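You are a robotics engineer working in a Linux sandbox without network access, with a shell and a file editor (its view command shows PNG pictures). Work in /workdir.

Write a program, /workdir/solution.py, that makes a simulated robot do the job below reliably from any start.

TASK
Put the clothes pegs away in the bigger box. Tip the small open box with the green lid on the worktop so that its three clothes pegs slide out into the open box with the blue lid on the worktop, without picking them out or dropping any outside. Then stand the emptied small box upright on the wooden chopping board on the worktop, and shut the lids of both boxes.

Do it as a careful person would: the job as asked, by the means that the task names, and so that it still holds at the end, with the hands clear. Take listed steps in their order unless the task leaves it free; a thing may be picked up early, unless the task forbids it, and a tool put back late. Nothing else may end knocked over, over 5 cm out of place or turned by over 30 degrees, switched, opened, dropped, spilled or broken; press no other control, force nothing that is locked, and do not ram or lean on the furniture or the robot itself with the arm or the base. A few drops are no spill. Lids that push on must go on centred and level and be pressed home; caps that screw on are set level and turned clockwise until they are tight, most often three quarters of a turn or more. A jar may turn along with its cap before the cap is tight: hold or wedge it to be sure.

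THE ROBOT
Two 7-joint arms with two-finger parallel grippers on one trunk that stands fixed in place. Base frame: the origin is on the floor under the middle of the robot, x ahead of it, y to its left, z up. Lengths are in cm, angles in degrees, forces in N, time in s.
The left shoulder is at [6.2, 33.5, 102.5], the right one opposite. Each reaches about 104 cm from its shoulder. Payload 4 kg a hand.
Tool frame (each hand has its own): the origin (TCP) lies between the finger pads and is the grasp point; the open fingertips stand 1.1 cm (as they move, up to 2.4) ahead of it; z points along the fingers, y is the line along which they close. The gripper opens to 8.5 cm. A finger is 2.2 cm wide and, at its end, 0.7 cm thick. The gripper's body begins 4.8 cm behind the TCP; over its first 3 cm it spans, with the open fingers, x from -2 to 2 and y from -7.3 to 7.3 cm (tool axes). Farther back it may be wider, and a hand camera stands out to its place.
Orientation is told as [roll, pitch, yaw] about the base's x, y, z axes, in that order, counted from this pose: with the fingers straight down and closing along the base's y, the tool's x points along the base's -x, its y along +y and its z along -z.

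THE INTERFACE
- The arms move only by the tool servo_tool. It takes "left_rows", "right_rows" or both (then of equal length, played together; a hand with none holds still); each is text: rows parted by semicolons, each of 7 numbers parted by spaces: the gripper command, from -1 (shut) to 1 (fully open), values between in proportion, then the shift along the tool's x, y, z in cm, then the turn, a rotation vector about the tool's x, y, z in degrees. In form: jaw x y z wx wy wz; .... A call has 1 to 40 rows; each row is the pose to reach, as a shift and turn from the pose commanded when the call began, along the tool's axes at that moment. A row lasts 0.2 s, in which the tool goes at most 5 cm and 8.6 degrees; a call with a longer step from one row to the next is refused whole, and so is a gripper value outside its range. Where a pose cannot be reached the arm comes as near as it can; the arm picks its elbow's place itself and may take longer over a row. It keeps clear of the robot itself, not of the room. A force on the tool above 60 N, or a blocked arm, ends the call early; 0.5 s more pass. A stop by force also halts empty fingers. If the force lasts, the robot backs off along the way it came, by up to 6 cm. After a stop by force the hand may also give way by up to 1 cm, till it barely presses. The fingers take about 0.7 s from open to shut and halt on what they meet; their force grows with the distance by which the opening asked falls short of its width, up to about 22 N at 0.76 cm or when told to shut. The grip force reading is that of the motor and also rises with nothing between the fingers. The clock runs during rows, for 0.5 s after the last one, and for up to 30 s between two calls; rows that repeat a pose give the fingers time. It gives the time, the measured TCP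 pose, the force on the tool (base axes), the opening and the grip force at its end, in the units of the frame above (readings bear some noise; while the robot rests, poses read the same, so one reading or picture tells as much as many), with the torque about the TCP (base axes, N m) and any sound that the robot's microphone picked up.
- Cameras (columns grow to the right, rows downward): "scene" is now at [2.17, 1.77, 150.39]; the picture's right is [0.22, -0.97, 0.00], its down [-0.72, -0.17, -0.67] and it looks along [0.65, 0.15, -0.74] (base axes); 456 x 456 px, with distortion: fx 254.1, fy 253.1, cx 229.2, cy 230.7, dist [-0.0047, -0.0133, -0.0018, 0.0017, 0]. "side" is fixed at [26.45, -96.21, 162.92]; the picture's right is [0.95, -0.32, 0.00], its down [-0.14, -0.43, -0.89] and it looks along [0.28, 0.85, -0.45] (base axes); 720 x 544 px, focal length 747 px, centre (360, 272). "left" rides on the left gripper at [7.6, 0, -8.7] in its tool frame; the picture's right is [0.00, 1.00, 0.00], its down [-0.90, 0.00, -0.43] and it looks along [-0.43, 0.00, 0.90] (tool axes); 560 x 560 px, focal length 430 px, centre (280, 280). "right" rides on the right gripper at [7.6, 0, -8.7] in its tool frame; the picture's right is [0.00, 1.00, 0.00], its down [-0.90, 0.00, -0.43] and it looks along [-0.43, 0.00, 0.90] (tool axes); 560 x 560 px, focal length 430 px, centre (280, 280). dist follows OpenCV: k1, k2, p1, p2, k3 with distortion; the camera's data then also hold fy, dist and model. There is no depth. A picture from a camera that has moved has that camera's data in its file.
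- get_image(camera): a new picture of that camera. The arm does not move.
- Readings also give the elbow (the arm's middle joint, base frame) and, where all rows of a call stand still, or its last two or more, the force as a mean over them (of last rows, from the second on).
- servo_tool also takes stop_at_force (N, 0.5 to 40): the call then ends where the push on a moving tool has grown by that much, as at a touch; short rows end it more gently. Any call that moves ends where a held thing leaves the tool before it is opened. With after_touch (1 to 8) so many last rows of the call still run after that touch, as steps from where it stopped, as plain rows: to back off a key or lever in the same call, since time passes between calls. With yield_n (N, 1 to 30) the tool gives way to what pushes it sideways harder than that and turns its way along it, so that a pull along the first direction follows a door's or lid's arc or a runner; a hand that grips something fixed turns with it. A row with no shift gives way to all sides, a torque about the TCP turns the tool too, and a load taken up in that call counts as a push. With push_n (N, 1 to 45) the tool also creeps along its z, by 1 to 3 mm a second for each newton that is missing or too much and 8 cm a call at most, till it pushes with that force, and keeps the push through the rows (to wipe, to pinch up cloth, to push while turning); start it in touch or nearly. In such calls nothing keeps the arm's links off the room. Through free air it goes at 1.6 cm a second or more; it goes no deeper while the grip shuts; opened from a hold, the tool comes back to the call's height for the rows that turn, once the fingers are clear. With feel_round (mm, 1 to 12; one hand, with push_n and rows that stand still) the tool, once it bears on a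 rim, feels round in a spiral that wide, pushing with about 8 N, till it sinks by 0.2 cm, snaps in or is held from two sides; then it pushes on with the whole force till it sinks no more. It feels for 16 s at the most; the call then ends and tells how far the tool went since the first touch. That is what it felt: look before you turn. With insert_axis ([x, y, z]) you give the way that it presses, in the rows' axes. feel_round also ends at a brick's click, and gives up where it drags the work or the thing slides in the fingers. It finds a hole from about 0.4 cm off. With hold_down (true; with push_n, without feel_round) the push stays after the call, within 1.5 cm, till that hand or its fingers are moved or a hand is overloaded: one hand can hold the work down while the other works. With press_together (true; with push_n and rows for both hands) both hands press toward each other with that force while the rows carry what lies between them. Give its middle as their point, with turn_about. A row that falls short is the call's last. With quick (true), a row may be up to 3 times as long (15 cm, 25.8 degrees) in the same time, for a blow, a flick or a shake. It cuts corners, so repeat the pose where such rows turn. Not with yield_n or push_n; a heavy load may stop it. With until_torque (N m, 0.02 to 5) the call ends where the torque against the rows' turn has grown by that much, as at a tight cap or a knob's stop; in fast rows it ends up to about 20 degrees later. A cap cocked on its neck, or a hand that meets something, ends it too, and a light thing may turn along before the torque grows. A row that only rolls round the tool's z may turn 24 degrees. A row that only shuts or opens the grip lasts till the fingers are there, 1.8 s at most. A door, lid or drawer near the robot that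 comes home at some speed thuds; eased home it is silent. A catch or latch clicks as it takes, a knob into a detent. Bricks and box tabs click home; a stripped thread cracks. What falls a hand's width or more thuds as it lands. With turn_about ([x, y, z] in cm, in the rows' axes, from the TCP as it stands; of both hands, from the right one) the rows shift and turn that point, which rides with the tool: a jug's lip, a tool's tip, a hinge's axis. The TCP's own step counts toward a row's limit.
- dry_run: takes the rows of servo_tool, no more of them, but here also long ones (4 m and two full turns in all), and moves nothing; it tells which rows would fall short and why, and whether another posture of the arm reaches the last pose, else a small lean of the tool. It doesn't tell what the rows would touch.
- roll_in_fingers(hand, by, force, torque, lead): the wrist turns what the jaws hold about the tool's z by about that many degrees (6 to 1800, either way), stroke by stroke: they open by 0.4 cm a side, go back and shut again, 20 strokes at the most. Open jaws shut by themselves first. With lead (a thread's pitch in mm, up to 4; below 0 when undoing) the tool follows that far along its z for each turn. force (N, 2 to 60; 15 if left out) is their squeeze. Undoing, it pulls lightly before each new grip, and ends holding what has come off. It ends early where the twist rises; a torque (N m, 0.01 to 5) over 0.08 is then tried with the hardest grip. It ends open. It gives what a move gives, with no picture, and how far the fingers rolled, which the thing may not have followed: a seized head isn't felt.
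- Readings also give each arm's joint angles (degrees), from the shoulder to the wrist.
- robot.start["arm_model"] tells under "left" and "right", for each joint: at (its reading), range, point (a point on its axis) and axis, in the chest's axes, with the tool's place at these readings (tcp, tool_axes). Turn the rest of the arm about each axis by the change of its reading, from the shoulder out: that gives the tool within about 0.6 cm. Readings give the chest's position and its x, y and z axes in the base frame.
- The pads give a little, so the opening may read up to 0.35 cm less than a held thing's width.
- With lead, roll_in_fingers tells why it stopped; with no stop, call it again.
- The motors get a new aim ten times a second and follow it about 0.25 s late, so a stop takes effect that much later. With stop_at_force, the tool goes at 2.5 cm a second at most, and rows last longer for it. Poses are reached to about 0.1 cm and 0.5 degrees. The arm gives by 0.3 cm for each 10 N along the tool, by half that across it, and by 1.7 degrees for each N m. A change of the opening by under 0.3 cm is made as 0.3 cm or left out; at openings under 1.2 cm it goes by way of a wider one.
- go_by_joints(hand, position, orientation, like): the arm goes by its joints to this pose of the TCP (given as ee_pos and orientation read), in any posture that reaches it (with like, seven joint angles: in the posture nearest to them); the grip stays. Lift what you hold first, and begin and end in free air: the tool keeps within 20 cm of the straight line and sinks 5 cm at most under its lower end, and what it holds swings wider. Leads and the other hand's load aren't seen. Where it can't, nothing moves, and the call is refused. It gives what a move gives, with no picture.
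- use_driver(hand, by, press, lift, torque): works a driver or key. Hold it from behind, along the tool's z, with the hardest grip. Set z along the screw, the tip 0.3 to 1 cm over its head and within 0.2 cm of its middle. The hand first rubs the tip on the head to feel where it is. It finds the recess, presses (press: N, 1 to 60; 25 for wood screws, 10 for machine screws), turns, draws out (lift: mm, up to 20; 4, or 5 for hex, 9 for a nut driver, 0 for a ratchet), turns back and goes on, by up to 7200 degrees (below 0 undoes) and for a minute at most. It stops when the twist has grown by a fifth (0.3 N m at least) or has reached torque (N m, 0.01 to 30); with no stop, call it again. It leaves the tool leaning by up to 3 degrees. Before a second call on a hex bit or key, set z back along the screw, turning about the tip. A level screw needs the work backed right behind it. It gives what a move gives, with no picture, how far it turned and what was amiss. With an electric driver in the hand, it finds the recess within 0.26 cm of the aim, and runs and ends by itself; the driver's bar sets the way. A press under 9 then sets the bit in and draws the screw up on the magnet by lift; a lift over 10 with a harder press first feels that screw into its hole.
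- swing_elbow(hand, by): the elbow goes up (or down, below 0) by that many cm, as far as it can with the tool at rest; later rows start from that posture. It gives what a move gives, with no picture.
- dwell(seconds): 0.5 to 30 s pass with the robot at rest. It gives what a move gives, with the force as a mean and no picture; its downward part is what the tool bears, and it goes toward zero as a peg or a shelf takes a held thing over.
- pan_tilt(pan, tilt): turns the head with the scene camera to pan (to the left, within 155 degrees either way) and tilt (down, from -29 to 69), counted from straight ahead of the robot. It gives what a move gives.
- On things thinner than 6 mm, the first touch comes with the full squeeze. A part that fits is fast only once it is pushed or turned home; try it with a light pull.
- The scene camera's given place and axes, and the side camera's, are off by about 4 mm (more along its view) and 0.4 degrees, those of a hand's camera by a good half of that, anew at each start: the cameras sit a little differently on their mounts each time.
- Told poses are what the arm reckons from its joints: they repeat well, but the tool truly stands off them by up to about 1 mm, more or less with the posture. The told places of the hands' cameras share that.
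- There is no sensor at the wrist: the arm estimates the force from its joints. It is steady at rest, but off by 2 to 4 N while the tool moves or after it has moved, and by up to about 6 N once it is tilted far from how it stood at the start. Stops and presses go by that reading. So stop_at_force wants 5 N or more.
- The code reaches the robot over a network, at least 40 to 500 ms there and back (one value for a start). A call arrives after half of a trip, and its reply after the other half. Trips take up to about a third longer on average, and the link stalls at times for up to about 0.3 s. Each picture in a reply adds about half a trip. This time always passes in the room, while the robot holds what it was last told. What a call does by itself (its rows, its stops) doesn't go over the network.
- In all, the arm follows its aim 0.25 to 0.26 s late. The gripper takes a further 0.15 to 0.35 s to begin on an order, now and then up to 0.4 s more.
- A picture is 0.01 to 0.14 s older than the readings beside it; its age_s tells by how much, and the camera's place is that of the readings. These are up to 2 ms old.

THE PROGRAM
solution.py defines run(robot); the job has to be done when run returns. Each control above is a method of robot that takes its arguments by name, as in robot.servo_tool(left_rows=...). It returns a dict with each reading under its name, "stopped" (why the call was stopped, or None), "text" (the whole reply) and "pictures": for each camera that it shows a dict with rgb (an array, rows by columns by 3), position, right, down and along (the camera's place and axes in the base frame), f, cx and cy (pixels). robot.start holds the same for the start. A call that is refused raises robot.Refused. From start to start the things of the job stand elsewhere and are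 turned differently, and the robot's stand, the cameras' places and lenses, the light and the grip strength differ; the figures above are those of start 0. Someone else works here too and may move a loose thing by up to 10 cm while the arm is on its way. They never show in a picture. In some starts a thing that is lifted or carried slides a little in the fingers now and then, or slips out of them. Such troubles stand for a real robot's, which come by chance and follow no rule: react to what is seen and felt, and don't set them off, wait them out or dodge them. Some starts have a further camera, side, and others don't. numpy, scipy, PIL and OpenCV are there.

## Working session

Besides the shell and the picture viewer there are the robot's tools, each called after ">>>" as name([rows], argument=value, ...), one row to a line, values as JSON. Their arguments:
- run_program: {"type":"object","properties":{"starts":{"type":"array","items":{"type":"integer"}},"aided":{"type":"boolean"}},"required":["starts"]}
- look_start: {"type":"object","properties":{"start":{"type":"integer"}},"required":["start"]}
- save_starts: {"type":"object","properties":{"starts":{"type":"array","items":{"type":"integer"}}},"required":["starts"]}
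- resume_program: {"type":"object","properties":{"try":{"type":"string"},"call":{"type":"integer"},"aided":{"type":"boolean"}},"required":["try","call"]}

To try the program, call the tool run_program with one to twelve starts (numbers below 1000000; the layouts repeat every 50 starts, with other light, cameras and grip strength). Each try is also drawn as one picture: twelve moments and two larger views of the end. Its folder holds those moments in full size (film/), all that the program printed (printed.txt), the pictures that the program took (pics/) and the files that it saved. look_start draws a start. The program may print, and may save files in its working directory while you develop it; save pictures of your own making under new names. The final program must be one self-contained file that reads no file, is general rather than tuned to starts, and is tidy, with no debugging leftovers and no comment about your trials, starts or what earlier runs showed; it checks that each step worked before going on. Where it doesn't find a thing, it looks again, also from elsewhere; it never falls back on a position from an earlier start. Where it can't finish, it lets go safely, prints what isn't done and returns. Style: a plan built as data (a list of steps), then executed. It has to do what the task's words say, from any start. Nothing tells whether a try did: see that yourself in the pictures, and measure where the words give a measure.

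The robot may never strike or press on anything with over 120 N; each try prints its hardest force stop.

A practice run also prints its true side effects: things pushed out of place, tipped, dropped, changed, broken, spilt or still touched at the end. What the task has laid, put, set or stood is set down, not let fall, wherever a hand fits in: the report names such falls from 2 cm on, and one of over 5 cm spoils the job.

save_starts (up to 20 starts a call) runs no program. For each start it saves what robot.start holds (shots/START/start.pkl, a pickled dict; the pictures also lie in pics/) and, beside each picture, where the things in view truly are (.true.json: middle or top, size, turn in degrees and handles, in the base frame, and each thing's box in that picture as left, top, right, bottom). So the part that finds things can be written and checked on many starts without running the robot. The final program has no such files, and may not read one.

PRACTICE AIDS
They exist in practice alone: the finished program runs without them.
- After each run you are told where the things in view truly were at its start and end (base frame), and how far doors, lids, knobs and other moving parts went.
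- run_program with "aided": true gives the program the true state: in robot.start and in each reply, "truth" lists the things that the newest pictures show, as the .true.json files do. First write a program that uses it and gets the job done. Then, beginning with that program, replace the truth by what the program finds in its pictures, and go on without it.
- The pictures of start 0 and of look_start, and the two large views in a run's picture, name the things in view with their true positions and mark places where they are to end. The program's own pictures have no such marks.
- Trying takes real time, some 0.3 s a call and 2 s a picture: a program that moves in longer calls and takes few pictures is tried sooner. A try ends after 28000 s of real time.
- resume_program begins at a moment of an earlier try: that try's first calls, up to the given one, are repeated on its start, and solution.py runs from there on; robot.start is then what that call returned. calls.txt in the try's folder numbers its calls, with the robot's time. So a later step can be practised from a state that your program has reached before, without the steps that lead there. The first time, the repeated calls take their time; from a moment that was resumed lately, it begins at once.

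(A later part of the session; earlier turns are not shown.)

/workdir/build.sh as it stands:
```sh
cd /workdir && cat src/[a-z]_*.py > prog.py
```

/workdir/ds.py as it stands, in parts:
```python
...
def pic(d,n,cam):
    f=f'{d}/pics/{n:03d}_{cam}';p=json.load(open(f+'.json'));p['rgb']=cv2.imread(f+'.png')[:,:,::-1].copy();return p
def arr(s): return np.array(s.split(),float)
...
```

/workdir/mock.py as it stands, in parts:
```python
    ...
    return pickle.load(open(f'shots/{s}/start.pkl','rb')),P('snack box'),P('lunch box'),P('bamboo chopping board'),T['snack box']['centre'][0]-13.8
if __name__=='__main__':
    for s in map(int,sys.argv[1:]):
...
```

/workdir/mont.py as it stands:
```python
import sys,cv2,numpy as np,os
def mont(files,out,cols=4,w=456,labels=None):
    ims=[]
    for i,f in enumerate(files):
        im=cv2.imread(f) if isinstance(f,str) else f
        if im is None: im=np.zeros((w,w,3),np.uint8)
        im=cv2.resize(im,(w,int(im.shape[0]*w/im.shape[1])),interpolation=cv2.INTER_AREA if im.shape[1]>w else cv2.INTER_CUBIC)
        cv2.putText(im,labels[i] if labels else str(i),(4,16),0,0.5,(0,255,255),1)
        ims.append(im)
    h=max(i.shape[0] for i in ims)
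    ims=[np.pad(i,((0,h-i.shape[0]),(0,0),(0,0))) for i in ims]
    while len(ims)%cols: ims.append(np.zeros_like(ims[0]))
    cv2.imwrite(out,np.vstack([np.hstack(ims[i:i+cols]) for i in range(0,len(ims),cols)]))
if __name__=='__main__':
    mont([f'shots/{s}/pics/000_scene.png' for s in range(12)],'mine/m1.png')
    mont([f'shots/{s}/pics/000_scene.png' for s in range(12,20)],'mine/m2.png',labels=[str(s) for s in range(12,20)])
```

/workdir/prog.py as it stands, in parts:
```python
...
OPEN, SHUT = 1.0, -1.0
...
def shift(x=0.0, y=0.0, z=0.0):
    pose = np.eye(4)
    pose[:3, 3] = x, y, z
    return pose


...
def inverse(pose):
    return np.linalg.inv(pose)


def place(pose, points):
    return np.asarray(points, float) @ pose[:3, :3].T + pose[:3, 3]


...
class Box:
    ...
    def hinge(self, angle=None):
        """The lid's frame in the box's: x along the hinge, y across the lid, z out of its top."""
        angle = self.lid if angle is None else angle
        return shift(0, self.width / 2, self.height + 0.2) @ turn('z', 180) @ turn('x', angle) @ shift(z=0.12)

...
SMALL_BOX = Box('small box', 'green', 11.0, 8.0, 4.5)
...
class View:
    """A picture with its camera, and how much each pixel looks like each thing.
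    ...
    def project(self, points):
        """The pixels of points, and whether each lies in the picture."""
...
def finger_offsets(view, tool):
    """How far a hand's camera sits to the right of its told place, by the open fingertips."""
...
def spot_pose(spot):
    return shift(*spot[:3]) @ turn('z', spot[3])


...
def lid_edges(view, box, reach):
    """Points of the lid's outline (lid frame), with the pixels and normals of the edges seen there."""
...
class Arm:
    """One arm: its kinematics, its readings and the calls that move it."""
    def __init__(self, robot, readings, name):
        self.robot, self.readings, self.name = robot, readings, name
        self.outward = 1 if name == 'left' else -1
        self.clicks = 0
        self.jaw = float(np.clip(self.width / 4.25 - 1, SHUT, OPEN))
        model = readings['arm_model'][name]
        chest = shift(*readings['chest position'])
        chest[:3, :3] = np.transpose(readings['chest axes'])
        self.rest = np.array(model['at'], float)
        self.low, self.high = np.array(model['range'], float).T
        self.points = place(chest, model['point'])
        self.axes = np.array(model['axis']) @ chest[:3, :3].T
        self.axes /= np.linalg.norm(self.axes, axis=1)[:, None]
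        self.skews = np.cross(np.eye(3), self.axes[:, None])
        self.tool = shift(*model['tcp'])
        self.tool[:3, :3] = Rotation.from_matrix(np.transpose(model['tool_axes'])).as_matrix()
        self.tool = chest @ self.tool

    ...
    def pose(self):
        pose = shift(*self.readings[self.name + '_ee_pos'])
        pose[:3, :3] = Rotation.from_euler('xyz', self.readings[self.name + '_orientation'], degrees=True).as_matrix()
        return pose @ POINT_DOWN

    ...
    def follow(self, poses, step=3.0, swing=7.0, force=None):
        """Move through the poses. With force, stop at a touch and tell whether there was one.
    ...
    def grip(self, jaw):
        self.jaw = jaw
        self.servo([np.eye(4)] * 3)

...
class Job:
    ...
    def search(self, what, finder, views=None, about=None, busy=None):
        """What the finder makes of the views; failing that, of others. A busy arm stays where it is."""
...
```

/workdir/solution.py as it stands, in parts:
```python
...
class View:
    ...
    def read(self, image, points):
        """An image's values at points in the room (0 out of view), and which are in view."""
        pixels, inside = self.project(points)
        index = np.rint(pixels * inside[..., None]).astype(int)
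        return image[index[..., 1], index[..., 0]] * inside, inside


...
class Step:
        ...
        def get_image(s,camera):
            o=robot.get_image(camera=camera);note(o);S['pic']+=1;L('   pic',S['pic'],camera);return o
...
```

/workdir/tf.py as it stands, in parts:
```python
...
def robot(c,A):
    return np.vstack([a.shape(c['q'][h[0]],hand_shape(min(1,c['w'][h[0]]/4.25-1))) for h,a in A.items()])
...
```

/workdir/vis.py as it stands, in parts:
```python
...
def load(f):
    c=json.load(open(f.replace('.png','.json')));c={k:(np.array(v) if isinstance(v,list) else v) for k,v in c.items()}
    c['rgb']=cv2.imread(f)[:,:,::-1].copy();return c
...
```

View /workdir/mine/m.png

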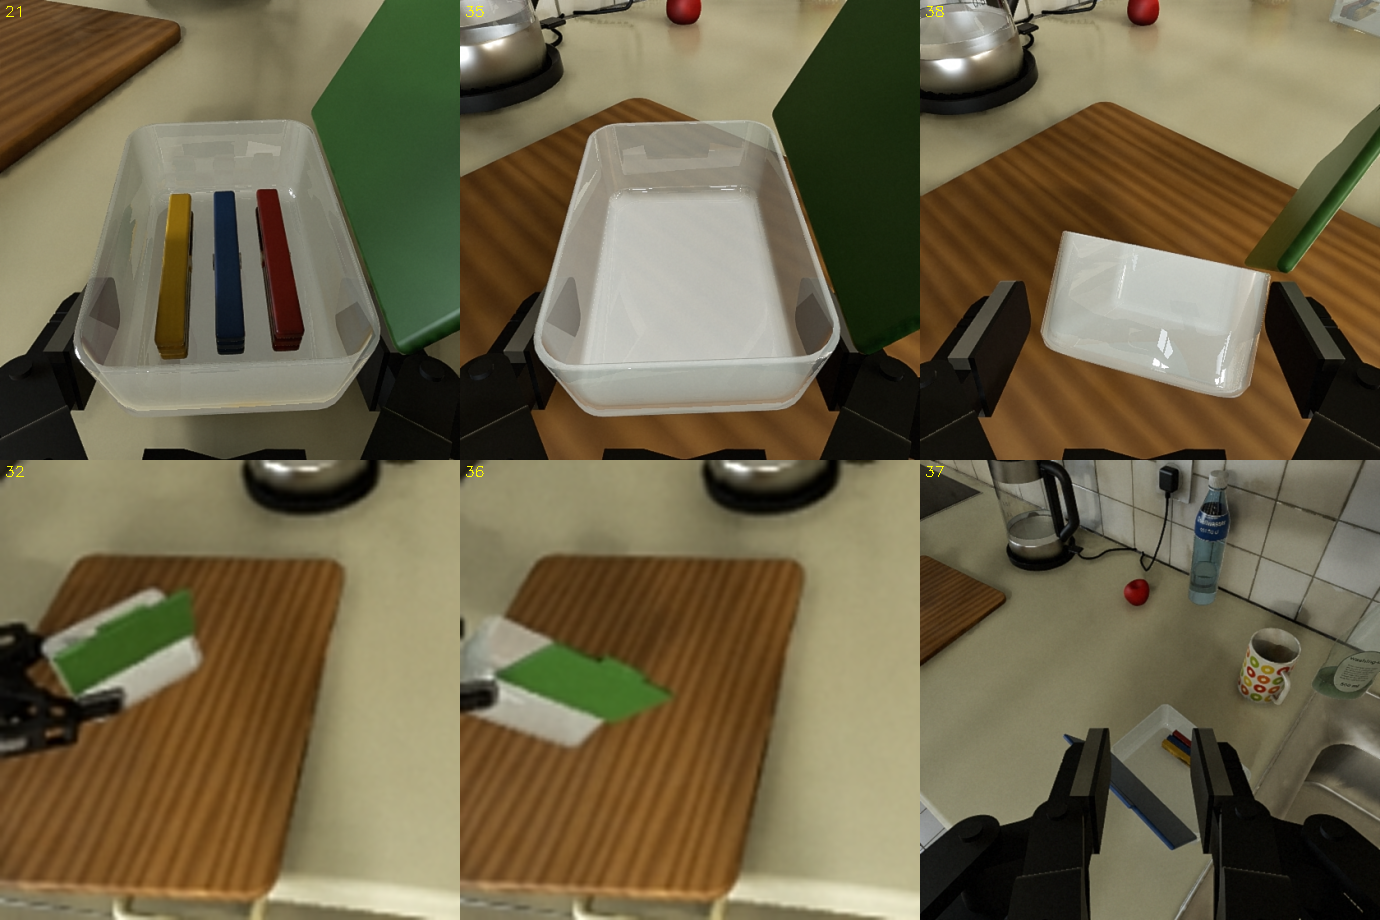

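```bash
cd /workdir; sed -n 94,108p runs/018_start24/calls.txt | cut -c1-200; grep -aH "servo . 3 j-1.0" runs/01[4-8]*/log.txt | grep -aE "w [78]" | sed -E 's/runs.//; s/.log.txt.*servo (.) 3 j-1.0 \[(.*)\] err.* w ([0-9.]+) .*/ \1 \2 \3/' | awk '{printf "%s:%s z%s w%s | ", $1,$2,$(NF-1),$NF}'
```

```text
94 178.9 s go_by_joints
95 181.5 s go_by_joints
96 181.8 s get_image
97 182.4 s get_image
98 183.0 s get_image
99 183.5 s get_image
100 187.1 s go_by_joints
101 189.6 s go_by_joints
102 189.9 s get_image
103 190.4 s get_image
104 191.0 s get_image
105 191.6 s get_image
106 193.9 s go_by_joints
107 197.6 s go_by_joints
108 200.3 s go_by_joints
014_start1:l z94.3 w8.03 | 014_start3:r z94.2 w8.05 | 014_start5:r z94.3 w8.04 | 014_start6:r z94.3 w8.04 | 014_start7:l z94.2 w8.0 | 014_start8:r z94.2 w7.99 | 015_start10:l z94.2 w8.0 | 015_start11:r z94.3 w8.03 | 015_start12:r z94.2 w8.0 | 015_start13:l z94.3 w8.01 | 015_start14:r z94.3 w8.01 | 015_start15:l z94.2 w8.04 | 015_start16:l z94.2 w8.04 | 016_start10:l z94.4 w8.0 | 016_start12:r z94.3 w8.0 | 016_start15:l z94.2 w8.0 | 016_start17:l z94.2 w8.03 | 016_start18:r z94.2 w8.0 | 016_start19:l z94.3 w8.0 | 016_start20:r z94.3 w8.01 | 016_start53:r z94.3 w8.0 | 017_start18:r z94.2 w8.0 | 017_start18:r z112.6 w8.0 | 018_start21:l z94.3 w8.03 | 018_start22:l z94.3 w8.04 | 018_start23:r z94.2 w8.01 | 018_start24:l z94.3 w8.13 | 018_start25:l z94.3 w8.01 | 018_start26:l z94.3 w8.05 | 018_start27:l z94.2 w8.05 | 018_start28:l z94.2 w8.04 | 
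```

```bash
cd /workdir; sh build.sh; cat prog.py > solution.py; cat >> solution.py <<'E'

def run(robot):
    import pickle
    rd=dict(robot.start); rd['arm_model']=AM
    a=Arm(robot,rd,'left');a.jaw=SHUT
    def show(tag):
        o=robot.get_image(camera='left')
        t=[(t['centre'],t['yaw'],t['tilt']) for t in o['truth'] if t['name']=='snack box'];l=[t['now'] for t in o['truth'] if t['name']=='snack box lid']
        print(tag,a.pose[:3,3].round(2),a.width,rd['left_ft_force'],t,l)
    show('start');a.grip(OPEN);show('open')
    d=np.array([math.cos(math.radians(-43)),math.sin(math.radians(-43)),0]);z=a.pose[:3,2];d=np.array([z[0],z[1],0]);d/=np.linalg.norm(d)
    for i in range(4):
        a.follow([shift(*(-1.375*d+[0,0,0.3]))@a.pose]);show(f'back{i}')
E
python3 - <<'E'
import pickle
d=pickle.load(open('/workdir/shots/24/start.pkl','rb'))
open('/workdir/solution.py','a').write('\nAM='+repr(d['arm_model'])+'\n')
E
```

```text
(no output)
```

>>> resume_program(try="018_start24", call=85, aided=true)

```text
start 24: the program ran to its end; ended at 176 s after 11 calls; force stops 0; side effects: none; picture: runs/019_start24/film.png
truly, at the start (base frame, cm): snack box middle [47.0, 5.0, 94.2], turned 0.0 degrees; lunch box middle [58.3, -30.7, 95.0], turned 82.0 degrees; clothes peg middle [47.0, 7.0, 92.9], turned 0.0 degrees; clothes peg middle [47.0, 5.0, 92.9], turned 0.0 degrees; clothes peg middle [47.0, 3.0, 92.9], turned 0.0 degrees; bamboo chopping board middle [49.0, 36.3, 92.6], turned -175.0 degrees; snack box lid middle [47.0, 10.9, 100.4], turned to 115.0 degrees (shut 0.0, open 115.0); lunch box lid middle [49.7, -29.5, 103.7], turned to 115.0 degrees (shut 0.0, open 115.0); clothes peg jaw middle [47.0, 7.0, 93.8], turned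 to -0.0 degrees (shut 0.0, open 13.0); clothes peg jaw middle [47.0, 5.0, 93.8], turned to -0.0 degrees (shut 0.0, open 13.0); clothes peg jaw middle [47.0, 3.0, 93.8], turned to -0.0 degrees (shut 0.0, open 13.0); sticky note middle [59.0, 1.5, 150.5], turned -90.0 degrees
truly, at the end (base frame, cm): snack box middle [48.3, 37.2, 95.5], turned 137.0 degrees; lunch box middle [58.3, -30.7, 95.0], turned 82.0 degrees; clothes peg middle [63.5, -29.7, 93.5], turned 85.0 degrees; clothes peg middle [62.3, -29.4, 93.5], turned 86.0 degrees; clothes peg middle [61.3, -29.3, 93.5], turned 87.0 degrees; bamboo chopping board middle [49.0, 36.3, 92.6], turned -175.0 degrees; snack box lid middle [44.4, 32.9, 101.7], turned to 115.0 degrees (shut 0.0, open 115.0); lunch box lid middle [49.7, -29.5, 103.7], turned to 115.0 degrees (shut 0.0, open 115.0); bowl cupboard drawer middle [54.9, 30.0, 79.2], slid to 0.0 (shut 0.0, open 41.0); front right hob knob middle [34.1, 71.0, 80.5], turned to -0.0 degrees (shut 0.0, open 240.0); back right hob knob middle [34.1, 78.5, 80.5], turned to -0.0 degrees (shut 0.0, open 240.0)
truly, parts that move: snack box lid turns from 0 (shut) to 115 (open) degrees: 115 at the start, 114.8 to 115 on the way, 115 at the end; lunch box lid turns from 0 (shut) to 115 (open) degrees: 115 at the start, 115 to 115 on the way, 115 at the end; clothes peg jaw turns from 0 (shut) to 13 (open) degrees: -0 at the start, -0 to -0 on the way, -0 at the end; clothes peg jaw turns from 0 (shut) to 13 (open) degrees: -0 at the start, -0 to -0 on the way, -0 at the end; clothes peg jaw turns from 0 (shut) to 13 (open) degrees: -0 at the start, -0 to -0 on the way, -0 at the end; food box cupboard drawer slides from 0 (shut) to 410 (open) mm: 0 at the start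, 0 to 0 on the way, 0 at the end; bowl cupboard drawer slides from 0 (shut) to 410 (open) mm: 0 at the start, 0 to 0 on the way, 0 at the end; clothes peg jaw turns from 0 (shut) to 13 (open) degrees: -0 at the start, -0 to -0 on the way, -0 at the end
start [46.04 39.5  95.79] 8.06 [-1.9, 1.9, -0.1] [([48.4, 37.3, 95.6], 137.0, 1)] [114.9]
open [46.03 39.51 95.7 ] 8.51 [-1.2, 0.5, -2.0] [([48.3, 37.2, 95.5], 137.0, 0)] [115.0]
back0 [45.02 40.42 96.07] 8.51 [0.0, 2.4, -0.6] [([48.3, 37.2, 95.5], 137.0, 0)] [115.0]
back1 [44.04 41.34 96.34] 8.51 [-1.5, 0.9, -1.0] [([48.3, 37.2, 95.5], 137.0, 0)] [115.0]
back2 [43.09 42.34 96.59] 8.51 [-0.1, 1.1, -2.3] [([48.3, 37.2, 95.5], 137.0, 0)] [115.0]
back3 [42.08 43.34 96.94] 8.51 [-2.3, 1.1, -1.5] [([48.3, 37.2, 95.5], 137.0, 0)] [115.0]
```

```bash
cd /workdir; python3 - <<'E'
t=open('solution.py').read()
i=t.index("    for i in range(4):\n        a.follow([shift(*(-1.375");j=t.index('\nAM=')
open('solution.py','w').write(t[:i]+"    a.follow([shift(42.0-46.03,43.3-39.51,1.3)@a.pose],step=1.5);show('back')\n"+t[j:])
E
```

```text
(no output)
```

>>> resume_program(try="018_start24", call=85, aided=true)

```text
start 24: the program ran to its end; ended at 172 s after 5 calls; force stops 0; side effects: none; picture: runs/020_start24/film.png
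truly, at the start (base frame, cm): snack box middle [47.0, 5.0, 94.2], turned 0.0 degrees; lunch box middle [58.3, -30.7, 95.0], turned 82.0 degrees; clothes peg middle [47.0, 7.0, 92.9], turned 0.0 degrees; clothes peg middle [47.0, 5.0, 92.9], turned 0.0 degrees; clothes peg middle [47.0, 3.0, 92.9], turned 0.0 degrees; bamboo chopping board middle [49.0, 36.3, 92.6], turned -175.0 degrees; snack box lid middle [47.0, 10.9, 100.4], turned to 115.0 degrees (shut 0.0, open 115.0); lunch box lid middle [49.7, -29.5, 103.7], turned to 115.0 degrees (shut 0.0, open 115.0); clothes peg jaw middle [47.0, 7.0, 93.8], turned to -0.0 degrees (shut 0.0, open 13.0); clothes peg jaw middle [47.0, 5.0, 93.8], turned to -0.0 degrees (shut 0.0, open 13.0); clothes peg jaw middle [47.0, 3.0, 93.8], turned to -0.0 degrees (shut 0.0, open 13.0); sticky note middle [59.0, 1.5, 150.5], turned -90.0 degrees
truly, at the end (base frame, cm): snack box middle [48.3, 37.2, 95.5], turned 137.0 degrees; lunch box middle [58.3, -30.7, 95.0], turned 82.0 degrees; clothes peg middle [63.5, -29.7, 93.5], turned 85.0 degrees; clothes peg middle [62.3, -29.4, 93.5], turned 86.0 degrees; clothes peg middle [61.3, -29.3, 93.5], turned 87.0 degrees; bamboo chopping board middle [49.0, 36.3, 92.6], turned -175.0 degrees; snack box lid middle [44.4, 32.9, 101.7], turned to 115.0 degrees (shut 0.0, open 115.0); lunch box lid middle [49.7, -29.5, 103.7], turned to 115.0 degrees (shut 0.0, open 115.0); bowl cupboard drawer middle [54.9, 30.0, 79.2], slid to 0.0 (shut 0.0, open 41.0); front right hob knob middle [34.1, 71.0, 80.5], turned to -0.0 degrees (shut 0.0, open 240.0); back right hob knob middle [34.1, 78.5, 80.5], turned to -0.0 degrees (shut 0.0, open 240.0)
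truly, parts that move: snack box lid turns from 0 (shut) to 115 (open) degrees: 115 at the start, 114.9 to 115 on the way, 115 at the end; lunch box lid turns from 0 (shut) to 115 (open) degrees: 115 at the start, 115 to 115 on the way, 115 at the end; clothes peg jaw turns from 0 (shut) to 13 (open) degrees: -0 at the start, -0 to -0 on the way, -0 at the end; clothes peg jaw turns from 0 (shut) to 13 (open) degrees: -0 at the start, -0 to -0 on the way, -0 at the end; clothes peg jaw turns from 0 (shut) to 13 (open) degrees: -0 at the start, -0 to -0 on the way, -0 at the end; bowl cupboard drawer slides from 0 (shut) to 410 (open) mm: 0 at the start, 0 to 0 on the way, 0 at the end; front right hob knob turns from 0 (shut) to 240 (open) degrees: -0 at the start, -0 to -0 on the way, -0 at the end; back right hob knob turns from 0 (shut) to 240 (open) degrees: -0 at the start, -0 to -0 on the way, -0 at the end
start [46.04 39.5  95.79] 8.06 [-1.9, 1.9, -0.1] [([48.4, 37.3, 95.6], 137.0, 1)] [114.9]
open [46.03 39.51 95.7 ] 8.51 [-1.2, 0.5, -2.0] [([48.3, 37.2, 95.5], 137.0, 0)] [115.0]
back [41.92 43.28 97.02] 8.51 [-0.7, 0.9, -1.9] [([48.3, 37.2, 95.5], 137.0, 0)] [115.0]
```

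```bash
cd /workdir; python3 - <<'E'
t=open('solution.py').read()
i=t.index("    show('start');a.grip(OPEN)");j=t.index('\nAM=')
open('solution.py','w').write(t[:i]+"    show('start')\n"+t[j:])
E
ls runs/018_start24 runs/018_start24/film
```

```text
runs/018_start24:
calls.txt
film
film.png
log.txt
pics
printed.txt
solution.py

runs/018_start24/film:
00_0s.png
01_52s.png
02_97s.png
03_160s.png
04_217s.png
05_278s.png
06_345s.png
07_376s.png
08_430s.png
09_494s.png
10_568s.png
11_656s.png
```

>>> resume_program(try="018_start24", call=87, aided=true)

```text
start 24: the program ran to its end; ended at 171 s after 1 calls; force stops 0; side effects: snack box is still touched; snack box lid is still touched; picture: runs/021_start24/film.png
truly, at the start (base frame, cm): snack box middle [47.0, 5.0, 94.2], turned 0.0 degrees; lunch box middle [58.3, -30.7, 95.0], turned 82.0 degrees; clothes peg middle [47.0, 7.0, 92.9], turned 0.0 degrees; clothes peg middle [47.0, 5.0, 92.9], turned 0.0 degrees; clothes peg middle [47.0, 3.0, 92.9], turned 0.0 degrees; bamboo chopping board middle [49.0, 36.3, 92.6], turned -175.0 degrees; snack box lid middle [47.0, 10.9, 100.4], turned to 115.0 degrees (shut 0.0, open 115.0); lunch box lid middle [49.7, -29.5, 103.7], turned to 115.0 degrees (shut 0.0, open 115.0); clothes peg jaw middle [47.0, 7.0, 93.8], turned to -0.0 degrees (shut 0.0, open 13.0); clothes peg jaw middle [47.0, 5.0, 93.8], turned to -0.0 degrees (shut 0.0, open 13.0); clothes peg jaw middle [47.0, 3.0, 93.8], turned to -0.0 degrees (shut 0.0, open 13.0); sticky note middle [59.0, 1.5, 150.5], turned -90.0 degrees
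truly, at the end (base frame, cm): snack box middle [44.5, 40.0, 97.2], turned 125.0 degrees; lunch box middle [58.3, -30.7, 95.0], turned 82.0 degrees; clothes peg middle [63.5, -29.7, 93.5], turned 85.0 degrees; clothes peg middle [62.3, -29.4, 93.5], turned 86.0 degrees; clothes peg middle [61.3, -29.3, 93.5], turned 87.0 degrees; bamboo chopping board middle [49.0, 36.3, 92.6], turned -175.0 degrees; snack box lid middle [40.9, 35.1, 103.1], turned to 114.9 degrees (shut 0.0, open 115.0); lunch box lid middle [49.7, -29.5, 103.7], turned to 115.0 degrees (shut 0.0, open 115.0); bowl cupboard drawer middle [54.9, 30.0, 79.2], slid to 0.0 (shut 0.0, open 41.0); front right hob knob middle [34.1, 71.0, 80.5], turned to -0.0 degrees (shut 0.0, open 240.0); back right hob knob middle [34.1, 78.5, 80.5], turned to -0.0 degrees (shut 0.0, open 240.0)
truly, parts that move: snack box lid turns from 0 (shut) to 115 (open) degrees: 115 at the start, 114.9 to 115 on the way, 114.9 at the end; lunch box lid turns from 0 (shut) to 115 (open) degrees: 115 at the start, 115 to 115 on the way, 115 at the end; clothes peg jaw turns from 0 (shut) to 13 (open) degrees: -0 at the start, -0 to -0 on the way, -0 at the end; clothes peg jaw turns from 0 (shut) to 13 (open) degrees: -0 at the start, -0 to -0 on the way, -0 at the end; clothes peg jaw turns from 0 (shut) to 13 (open) degrees: -0 at the start, -0 to -0 on the way, -0 at the end; bowl cupboard drawer slides from 0 (shut) to 410 (open) mm: 0 at the start, 0 to 0 on the way, 0 at the end; front right hob knob turns from 0 (shut) to 240 (open) degrees: -0 at the start, -0 to -0 on the way, -0 at the end; back right hob knob turns from 0 (shut) to 240 (open) degrees: -0 at the start, -0 to -0 on the way, -0 at the end
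start [42.03 43.34 99.63] 8.51 [-1.0, 2.2, -2.3] [([44.5, 40.0, 97.2], 125.0, 18)] [114.9]
```

```bash
cd /workdir; cat t7.py | head -30; cat ds.py | head -40; cat runs/018_start24/pics/065_left.json | head -c 600
```

```text
from tf import *
from mont import mont
ims=[];lab=[]
for c in cases(sys.argv[1]):
    if any(c['id'].endswith(x) for x in sys.argv[2:]):
        V=views(c);t=c['truth'];f=fit_standing(V,t,0.4,1.0);print(c['id'],err(f.box,t),round(f.support),round(f.shown,2),round(f.missing,2))
        for v in V:
            g=fit_standing([v],t,0.4,1.0);print('     ',round(g.support),round(g.shown,2),round(g.missing,2),end='')
            im=v.rgb[:,:,::-1].astype(np.uint8).copy();ev=v.evidence[t.colour]
            e=np.stack([127+127*ev]*3,-1).astype(np.uint8);e[v.hidden>0,0]=255
            c0,ins=v.project(t.position[None]+[0,0,6]);
            if not ins[0]: continue
            r=14*v.focal[0]/np.linalg.norm(v.origin-t.position);k=110/r;M=np.array([[k,0,110-k*c0[0,0]],[0,k,110-k*c0[0,1]]])
            o=t.lid_outline();px=v.project(place(t.pose@t.hinge(),np.c_[o,0*o[:,0]]))[0]*k+M[:,2]
            for x in (im,e):
                x=cv2.warpAffine(x,M,(220,220),flags=cv2.INTER_LINEAR);cv2.polylines(x,[np.int32(px)],True,(0,0,255),1);ims.append(x);lab.append(c['id'][9:])
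        print()
mont(ims,'mine/m.png',8,220,lab)
"""Cases for the box finder, read from the logs of aided runs."""
import re,glob,json,pickle,cv2,numpy as np
import prog
from prog import *
def pic(d,n,cam):
    f=f'{d}/pics/{n:03d}_{cam}';p=json.load(open(f+'.json'));p['rgb']=cv2.imread(f+'.png')[:,:,::-1].copy();return p
def arr(s): return np.array(s.split(),float)
def cases(pattern):
    for d in sorted(glob.glob(f'/workdir/runs/{pattern}')):
        s=int(d.split('start')[-1]);st=pickle.load(open(f'/workdir/shots/{s%50}/start.pkl','rb'))
        q={h[0]:np.array(st[h+'_joint angles']) for h in HANDS};w={'l':8.5,'r':8.5};pics=[];known={};edge=None;held=False;step=''
        names=sorted(glob.glob(d+'/pics/*.png'))
        names=[x.split('/')[-1][:-4].split('_') for x in names];names=[(int(a),b) for a,b in names if int(a)]
        for l in open(d+'/log.txt',errors='replace'):
            b=l[13:].strip()
            if b.startswith('STEP'): step=b[5:]
            if b.startswith('joints') and 'REF' not in b: q[b[7]]=arr(re.findall(r'\[(.*?)\]',b)[1]);pics=[]
            elif b.startswith('servo') and 'REF' not in b:
                q[b[6]]=arr(re.findall(r'\[(.*?)\]',b)[3]);w[b[6]]=float(re.search(r' w (\S+)',b).group(1));pics=[]
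            elif b.startswith('pic'):
                n,c=names[int(b.split()[1])-1];pics=[p for p in pics if p[1]!=c]+[(n,c)]
            elif b.startswith('board'): m=re.match(r'board \[(.*?)\] (\S+)',b);edge=Room(float(b.split()[-1]),spot_pose([*arr(m[1]),92,float(m[2])]))
            elif b.startswith('locate'):
                m=re.search(r'locate (\w+) (\w+) \[(.*?)\] (\S+) lid (\S+) ERR \[(.*?)\] (\S+) lid (\S+) tilt (\S+)',b)
                if not m or not pics or m[9]!='0' and float(m[9])>5: continue
                p=arr(m[3]);kind={'small':SMALL_BOX,'lunch':LUNCH_BOX}[m[2]]
                t=replace(kind,pose=spot_pose([*(p[:2]-arr(m[6])),p[2],float(m[4])-float(m[7])]),lid=float(m[5])-float(m[8].replace('None','0')))
                yield dict(dir=d,id=f"{d.split('/')[-1]}:{l[1:4].strip()}",start=st,q=dict(q),w=dict(w),pics=list(pics),truth=t,kind=kind,edge=edge,step=step,old=(p,float(m[4]),float(m[5])))
def arms(c):
    return {h:Arm(None,c['start'],h) for h in HANDS}
{"position": [40.69, 2.06, 104.7], "right": [0.4831, -0.8756, -0.0068], "down": [-0.6568, -0.3572, -0.6642], "along": [0.579, 0.3253, -0.7476], "f": 430.5, "cx": 280.0, "cy": 280.0, "age_s": 0.05}
```

```bash
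cd /workdir; cat > gset.py <<'E'
"""First in-hand pictures after the end grip, with the true pose of the box."""
from ds import *
CAM=np.eye(4);CAM[:3,:3]=np.array([[0,1,0],[-0.9,0,-0.43],[-0.43,0,0.9]]).T;CAM[:3,:3]=Rotation.from_matrix(CAM[:3,:3]).as_matrix();CAM[:3,3]=7.6,0,-8.7
def tool_of(p):
    c=np.eye(4);c[:3,:3]=Rotation.from_matrix(np.array([p['right'],p['down'],p['along']]).T).as_matrix();c[:3,3]=p['position'];return c@inverse(CAM)
def gcases(pattern):
    for d in sorted(glob.glob(f'/workdir/runs/{pattern}')):
        try: L=open(d+'/log.txt',errors='replace').read().split('\n')
        except: continue
        names=[x.split('/')[-1][:-4].split('_') for x in sorted(glob.glob(d+'/pics/*.png'))];names=[(int(a),b) for a,b in names if int(a)]
        t=None;seq=[];hist=[]
        for l in L:
            b=l[13:].strip()
            if b.startswith('pic'): last=names[int(b.split()[1])-1];hist.append(last)
            m=re.search(r'locate (\w+) small \[(.*?)\] (\S+) lid (\S+) ERR \[(.*?)\] (\S+) lid (\S+) tilt (\S+)',b)
            if m and not seq: p=arr(m[2]);t=replace(SMALL_BOX,pose=spot_pose([*(p[:2]-arr(m[5])),p[2],float(m[3])-float(m[6])]));est=replace(SMALL_BOX,pose=spot_pose([*p,float(m[3])]),lid=float(m[4]));opens=list(hist)
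            if b.startswith('grip ['): seq.append(last)
            if b.startswith('STEP shut'): break
        if not seq: continue
        h=seq[0][1];sc=View(pic(d,0,h),np.zeros((0,4)))
        offs=[]
        for n,c in [(0,h)]+[x for x in opens if x[1]==h]:
            p=pic(d,n,c);o=finger_offsets(View(p,np.zeros((0,4)),sc.tint),tool_of(p));offs+=o
        ps=[pic(d,*x) for x in seq if x[1]==h]
        yield dict(id=d.split('/')[-1],truth=t,est=est,tools=[tool_of(p) for p in ps],views=[View(p,np.zeros((0,4)),sc.tint,float(np.median(offs)) if offs else None) for p in ps],off=np.median(offs))
if __name__=='__main__':
    from mont import mont
    ims=[]
    for c in gcases('018_start2[246]'):
        v=c['views'][0];t=c['truth'];tool=c['tools'][0]
        loc=inverse(t.pose)@tool;print(c['id'],loc[:3,3],c['off'])
        t=replace(t,pose=t.pose@shift(y=loc[1,3]))
        im=v.rgb[:,:,::-1].astype(np.uint8).copy();im=np.clip(im*1.5,0,255).astype(np.uint8)
        pts,found,nor=lid_edges(v,t,0.8);px=v.project(place(t.pose@t.hinge(),pts))[0]
        for a in px: cv2.circle(im,tuple(np.int32(a)),1,(0,0,255),-1)
        for a in found: cv2.circle(im,tuple(np.int32(a)),1,(0,255,255),-1)
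        ims.append(im[:480,280:] if px[:,0].mean()>280 else im[:480,:280])
    mont(ims,'mine/m.png',3,480)
E
python3 gset.py
```

```text
018_start22 [-2.842731    0.07901262  2.28894871] 0.2006933098878988
018_start24 [2.62725135 0.134752   2.31862441] 0.07045247247043371
018_start26 [-2.9481631   0.04114479  2.24113152] 0.07989858833844687
```

View /workdir/mine/m.png

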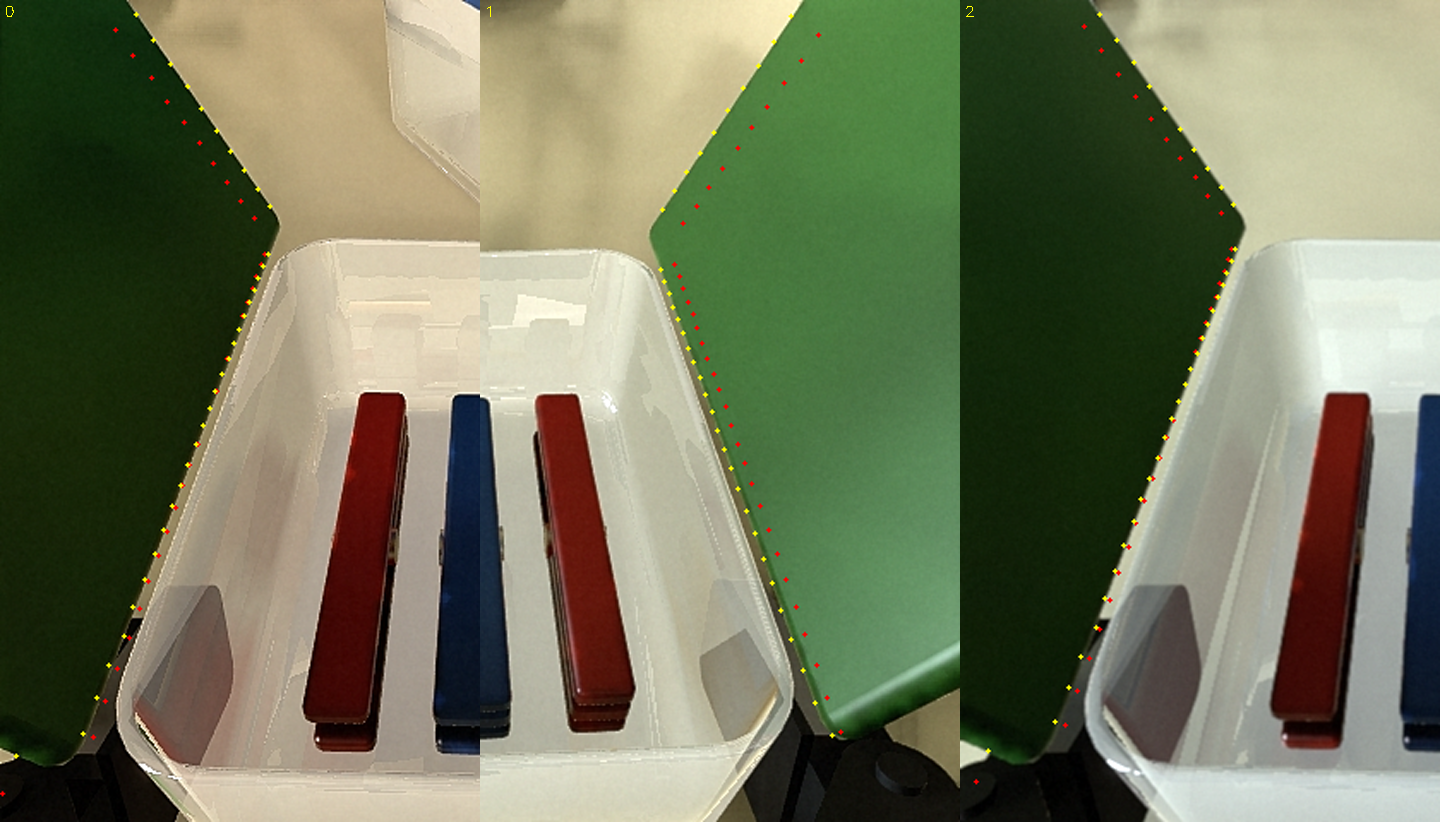

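```bash
cd /workdir; cat tb.py; grep -a "" runs/018_start22/log.txt | sed -E 's/ +/ /g; s/pegs .*//' | cut -c1-150 | grep -aE '^\[ ?( [0-9]|3[7-9]|4[0-9]) ' | grep -av joints;  python3 - <<'E'
import glob,cv2
from mont import mont
f=[x for x in sorted(glob.glob('runs/018_start22/pics/*.png')) if '/000_' not in x]
mont([f[k-1] for k in (1,2,3,4,21,22,23,24)],'mine/m.png',4,330,[f[k-1][-13:] for k in (1,2,3,4,21,22,23,24)])
E
```

```text
"""Board finder on every full look of aided runs."""
from tf import *
def looks(pattern):
    for d in sorted(glob.glob(f'/workdir/runs/{pattern}')):
        s=int(d.split('start')[-1]);st=pickle.load(open(f'/workdir/shots/{s%50}/start.pkl','rb'))
        q={h[0]:np.array(st[h+'_joint angles']) for h in HANDS};w={'l':8.5,'r':8.5};pics=[];step=''
        names=[x.split('/')[-1][:-4].split('_') for x in sorted(glob.glob(d+'/pics/*.png'))];names=[(int(a),b) for a,b in names if int(a)]
        txt=open(d+'/log.txt',errors='replace').read()
        m=re.search(r'board \[.*?\] \S+ \(\[(.*?), (.*?)\], (.*?)\)',txt)
        if not m: continue
        t=np.array(m.groups(),float);k=0
        for l in txt.split('\n'):
            b=l[13:].strip()
            if b.startswith('STEP'): step=b[5:]
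            if b.startswith('joints') and 'REF' not in b: q[b[7]]=arr(re.findall(r'\[(.*?)\]',b)[1]);pics=[]
            elif b.startswith('servo') and 'REF' not in b:
                q[b[6]]=arr(re.findall(r'\[(.*?)\]',b)[3]);w[b[6]]=float(re.search(r' w (\S+)',b).group(1));pics=[]
            elif b.startswith('pic'):
                n,c=names[int(b.split()[1])-1];pics=[p for p in pics if p[1]!=c]+[(n,c)]
                if c=='side' and (step[:5] in ('find ','stand') or 'check' in step) and k<5:
                    k+=1;held=[h for h in HANDS if 7.3<w[h[0]]<8.3]
                    yield dict(dir=d,id=f"{d.split('/')[-1]}:{l[1:4].strip()}",start=st,q=dict(q),w=dict(w),pics=[p for p in pics if p[1] not in held],truth=t,step=step,held=held)
if __name__=='__main__':
  rng=np.random.default_rng(0)
  for c in looks(sys.argv[1]):
    t=c['truth'];o=[]
    for drop in ((),('side',)):
        V=views(c,drop)
        a=rng.uniform(0,6.3);r=rng.uniform(3,10)
        for known in (None,spot_pose([*t[:2]+rng.normal(0,.4,2),92,t[2]+rng.normal()]),spot_pose([*t[:2]+r*np.array([np.cos(a),np.sin(a)]),92,t[2]])):
            p=find_board(V,known)
            o.append('None' if p is None else '%.1f/%.0f'%(np.linalg.norm(p[:2,3]-t[:2]),wrap(2*(heading(p)-t[2]))/2))
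    print(c['id'],c['step'][:5],c['held'],*o,flush=True)
[ 0 0.0] STEP find the boxes and the board
[ 7 15.7] pic 1 scene
[ 8 15.7] pic 2 right
[ 9 15.7] pic 3 left
[ 37 82.7] pic 19 left
[ 37 82.7] grip [-0.5 -0. -0.9] [-0.5 2.6 0. ] [0.5 0.4 0.1] 
[ 37 82.7] peg share 0.000
[ 37 82.7] STEP stand the small box on the board
[ 38 82.7] pic 20 scene
[ 39 82.7] pic 21 right
[ 40 82.7] pic 22 side
[ 42 86.7] pic 23 scene
[ 43 86.7] pic 24 right
[ 44 86.7] pic 25 side
[ 46 92.2] pic 26 scene
[ 47 92.2] pic 27 right
[ 48 92.2] pic 28 side
```

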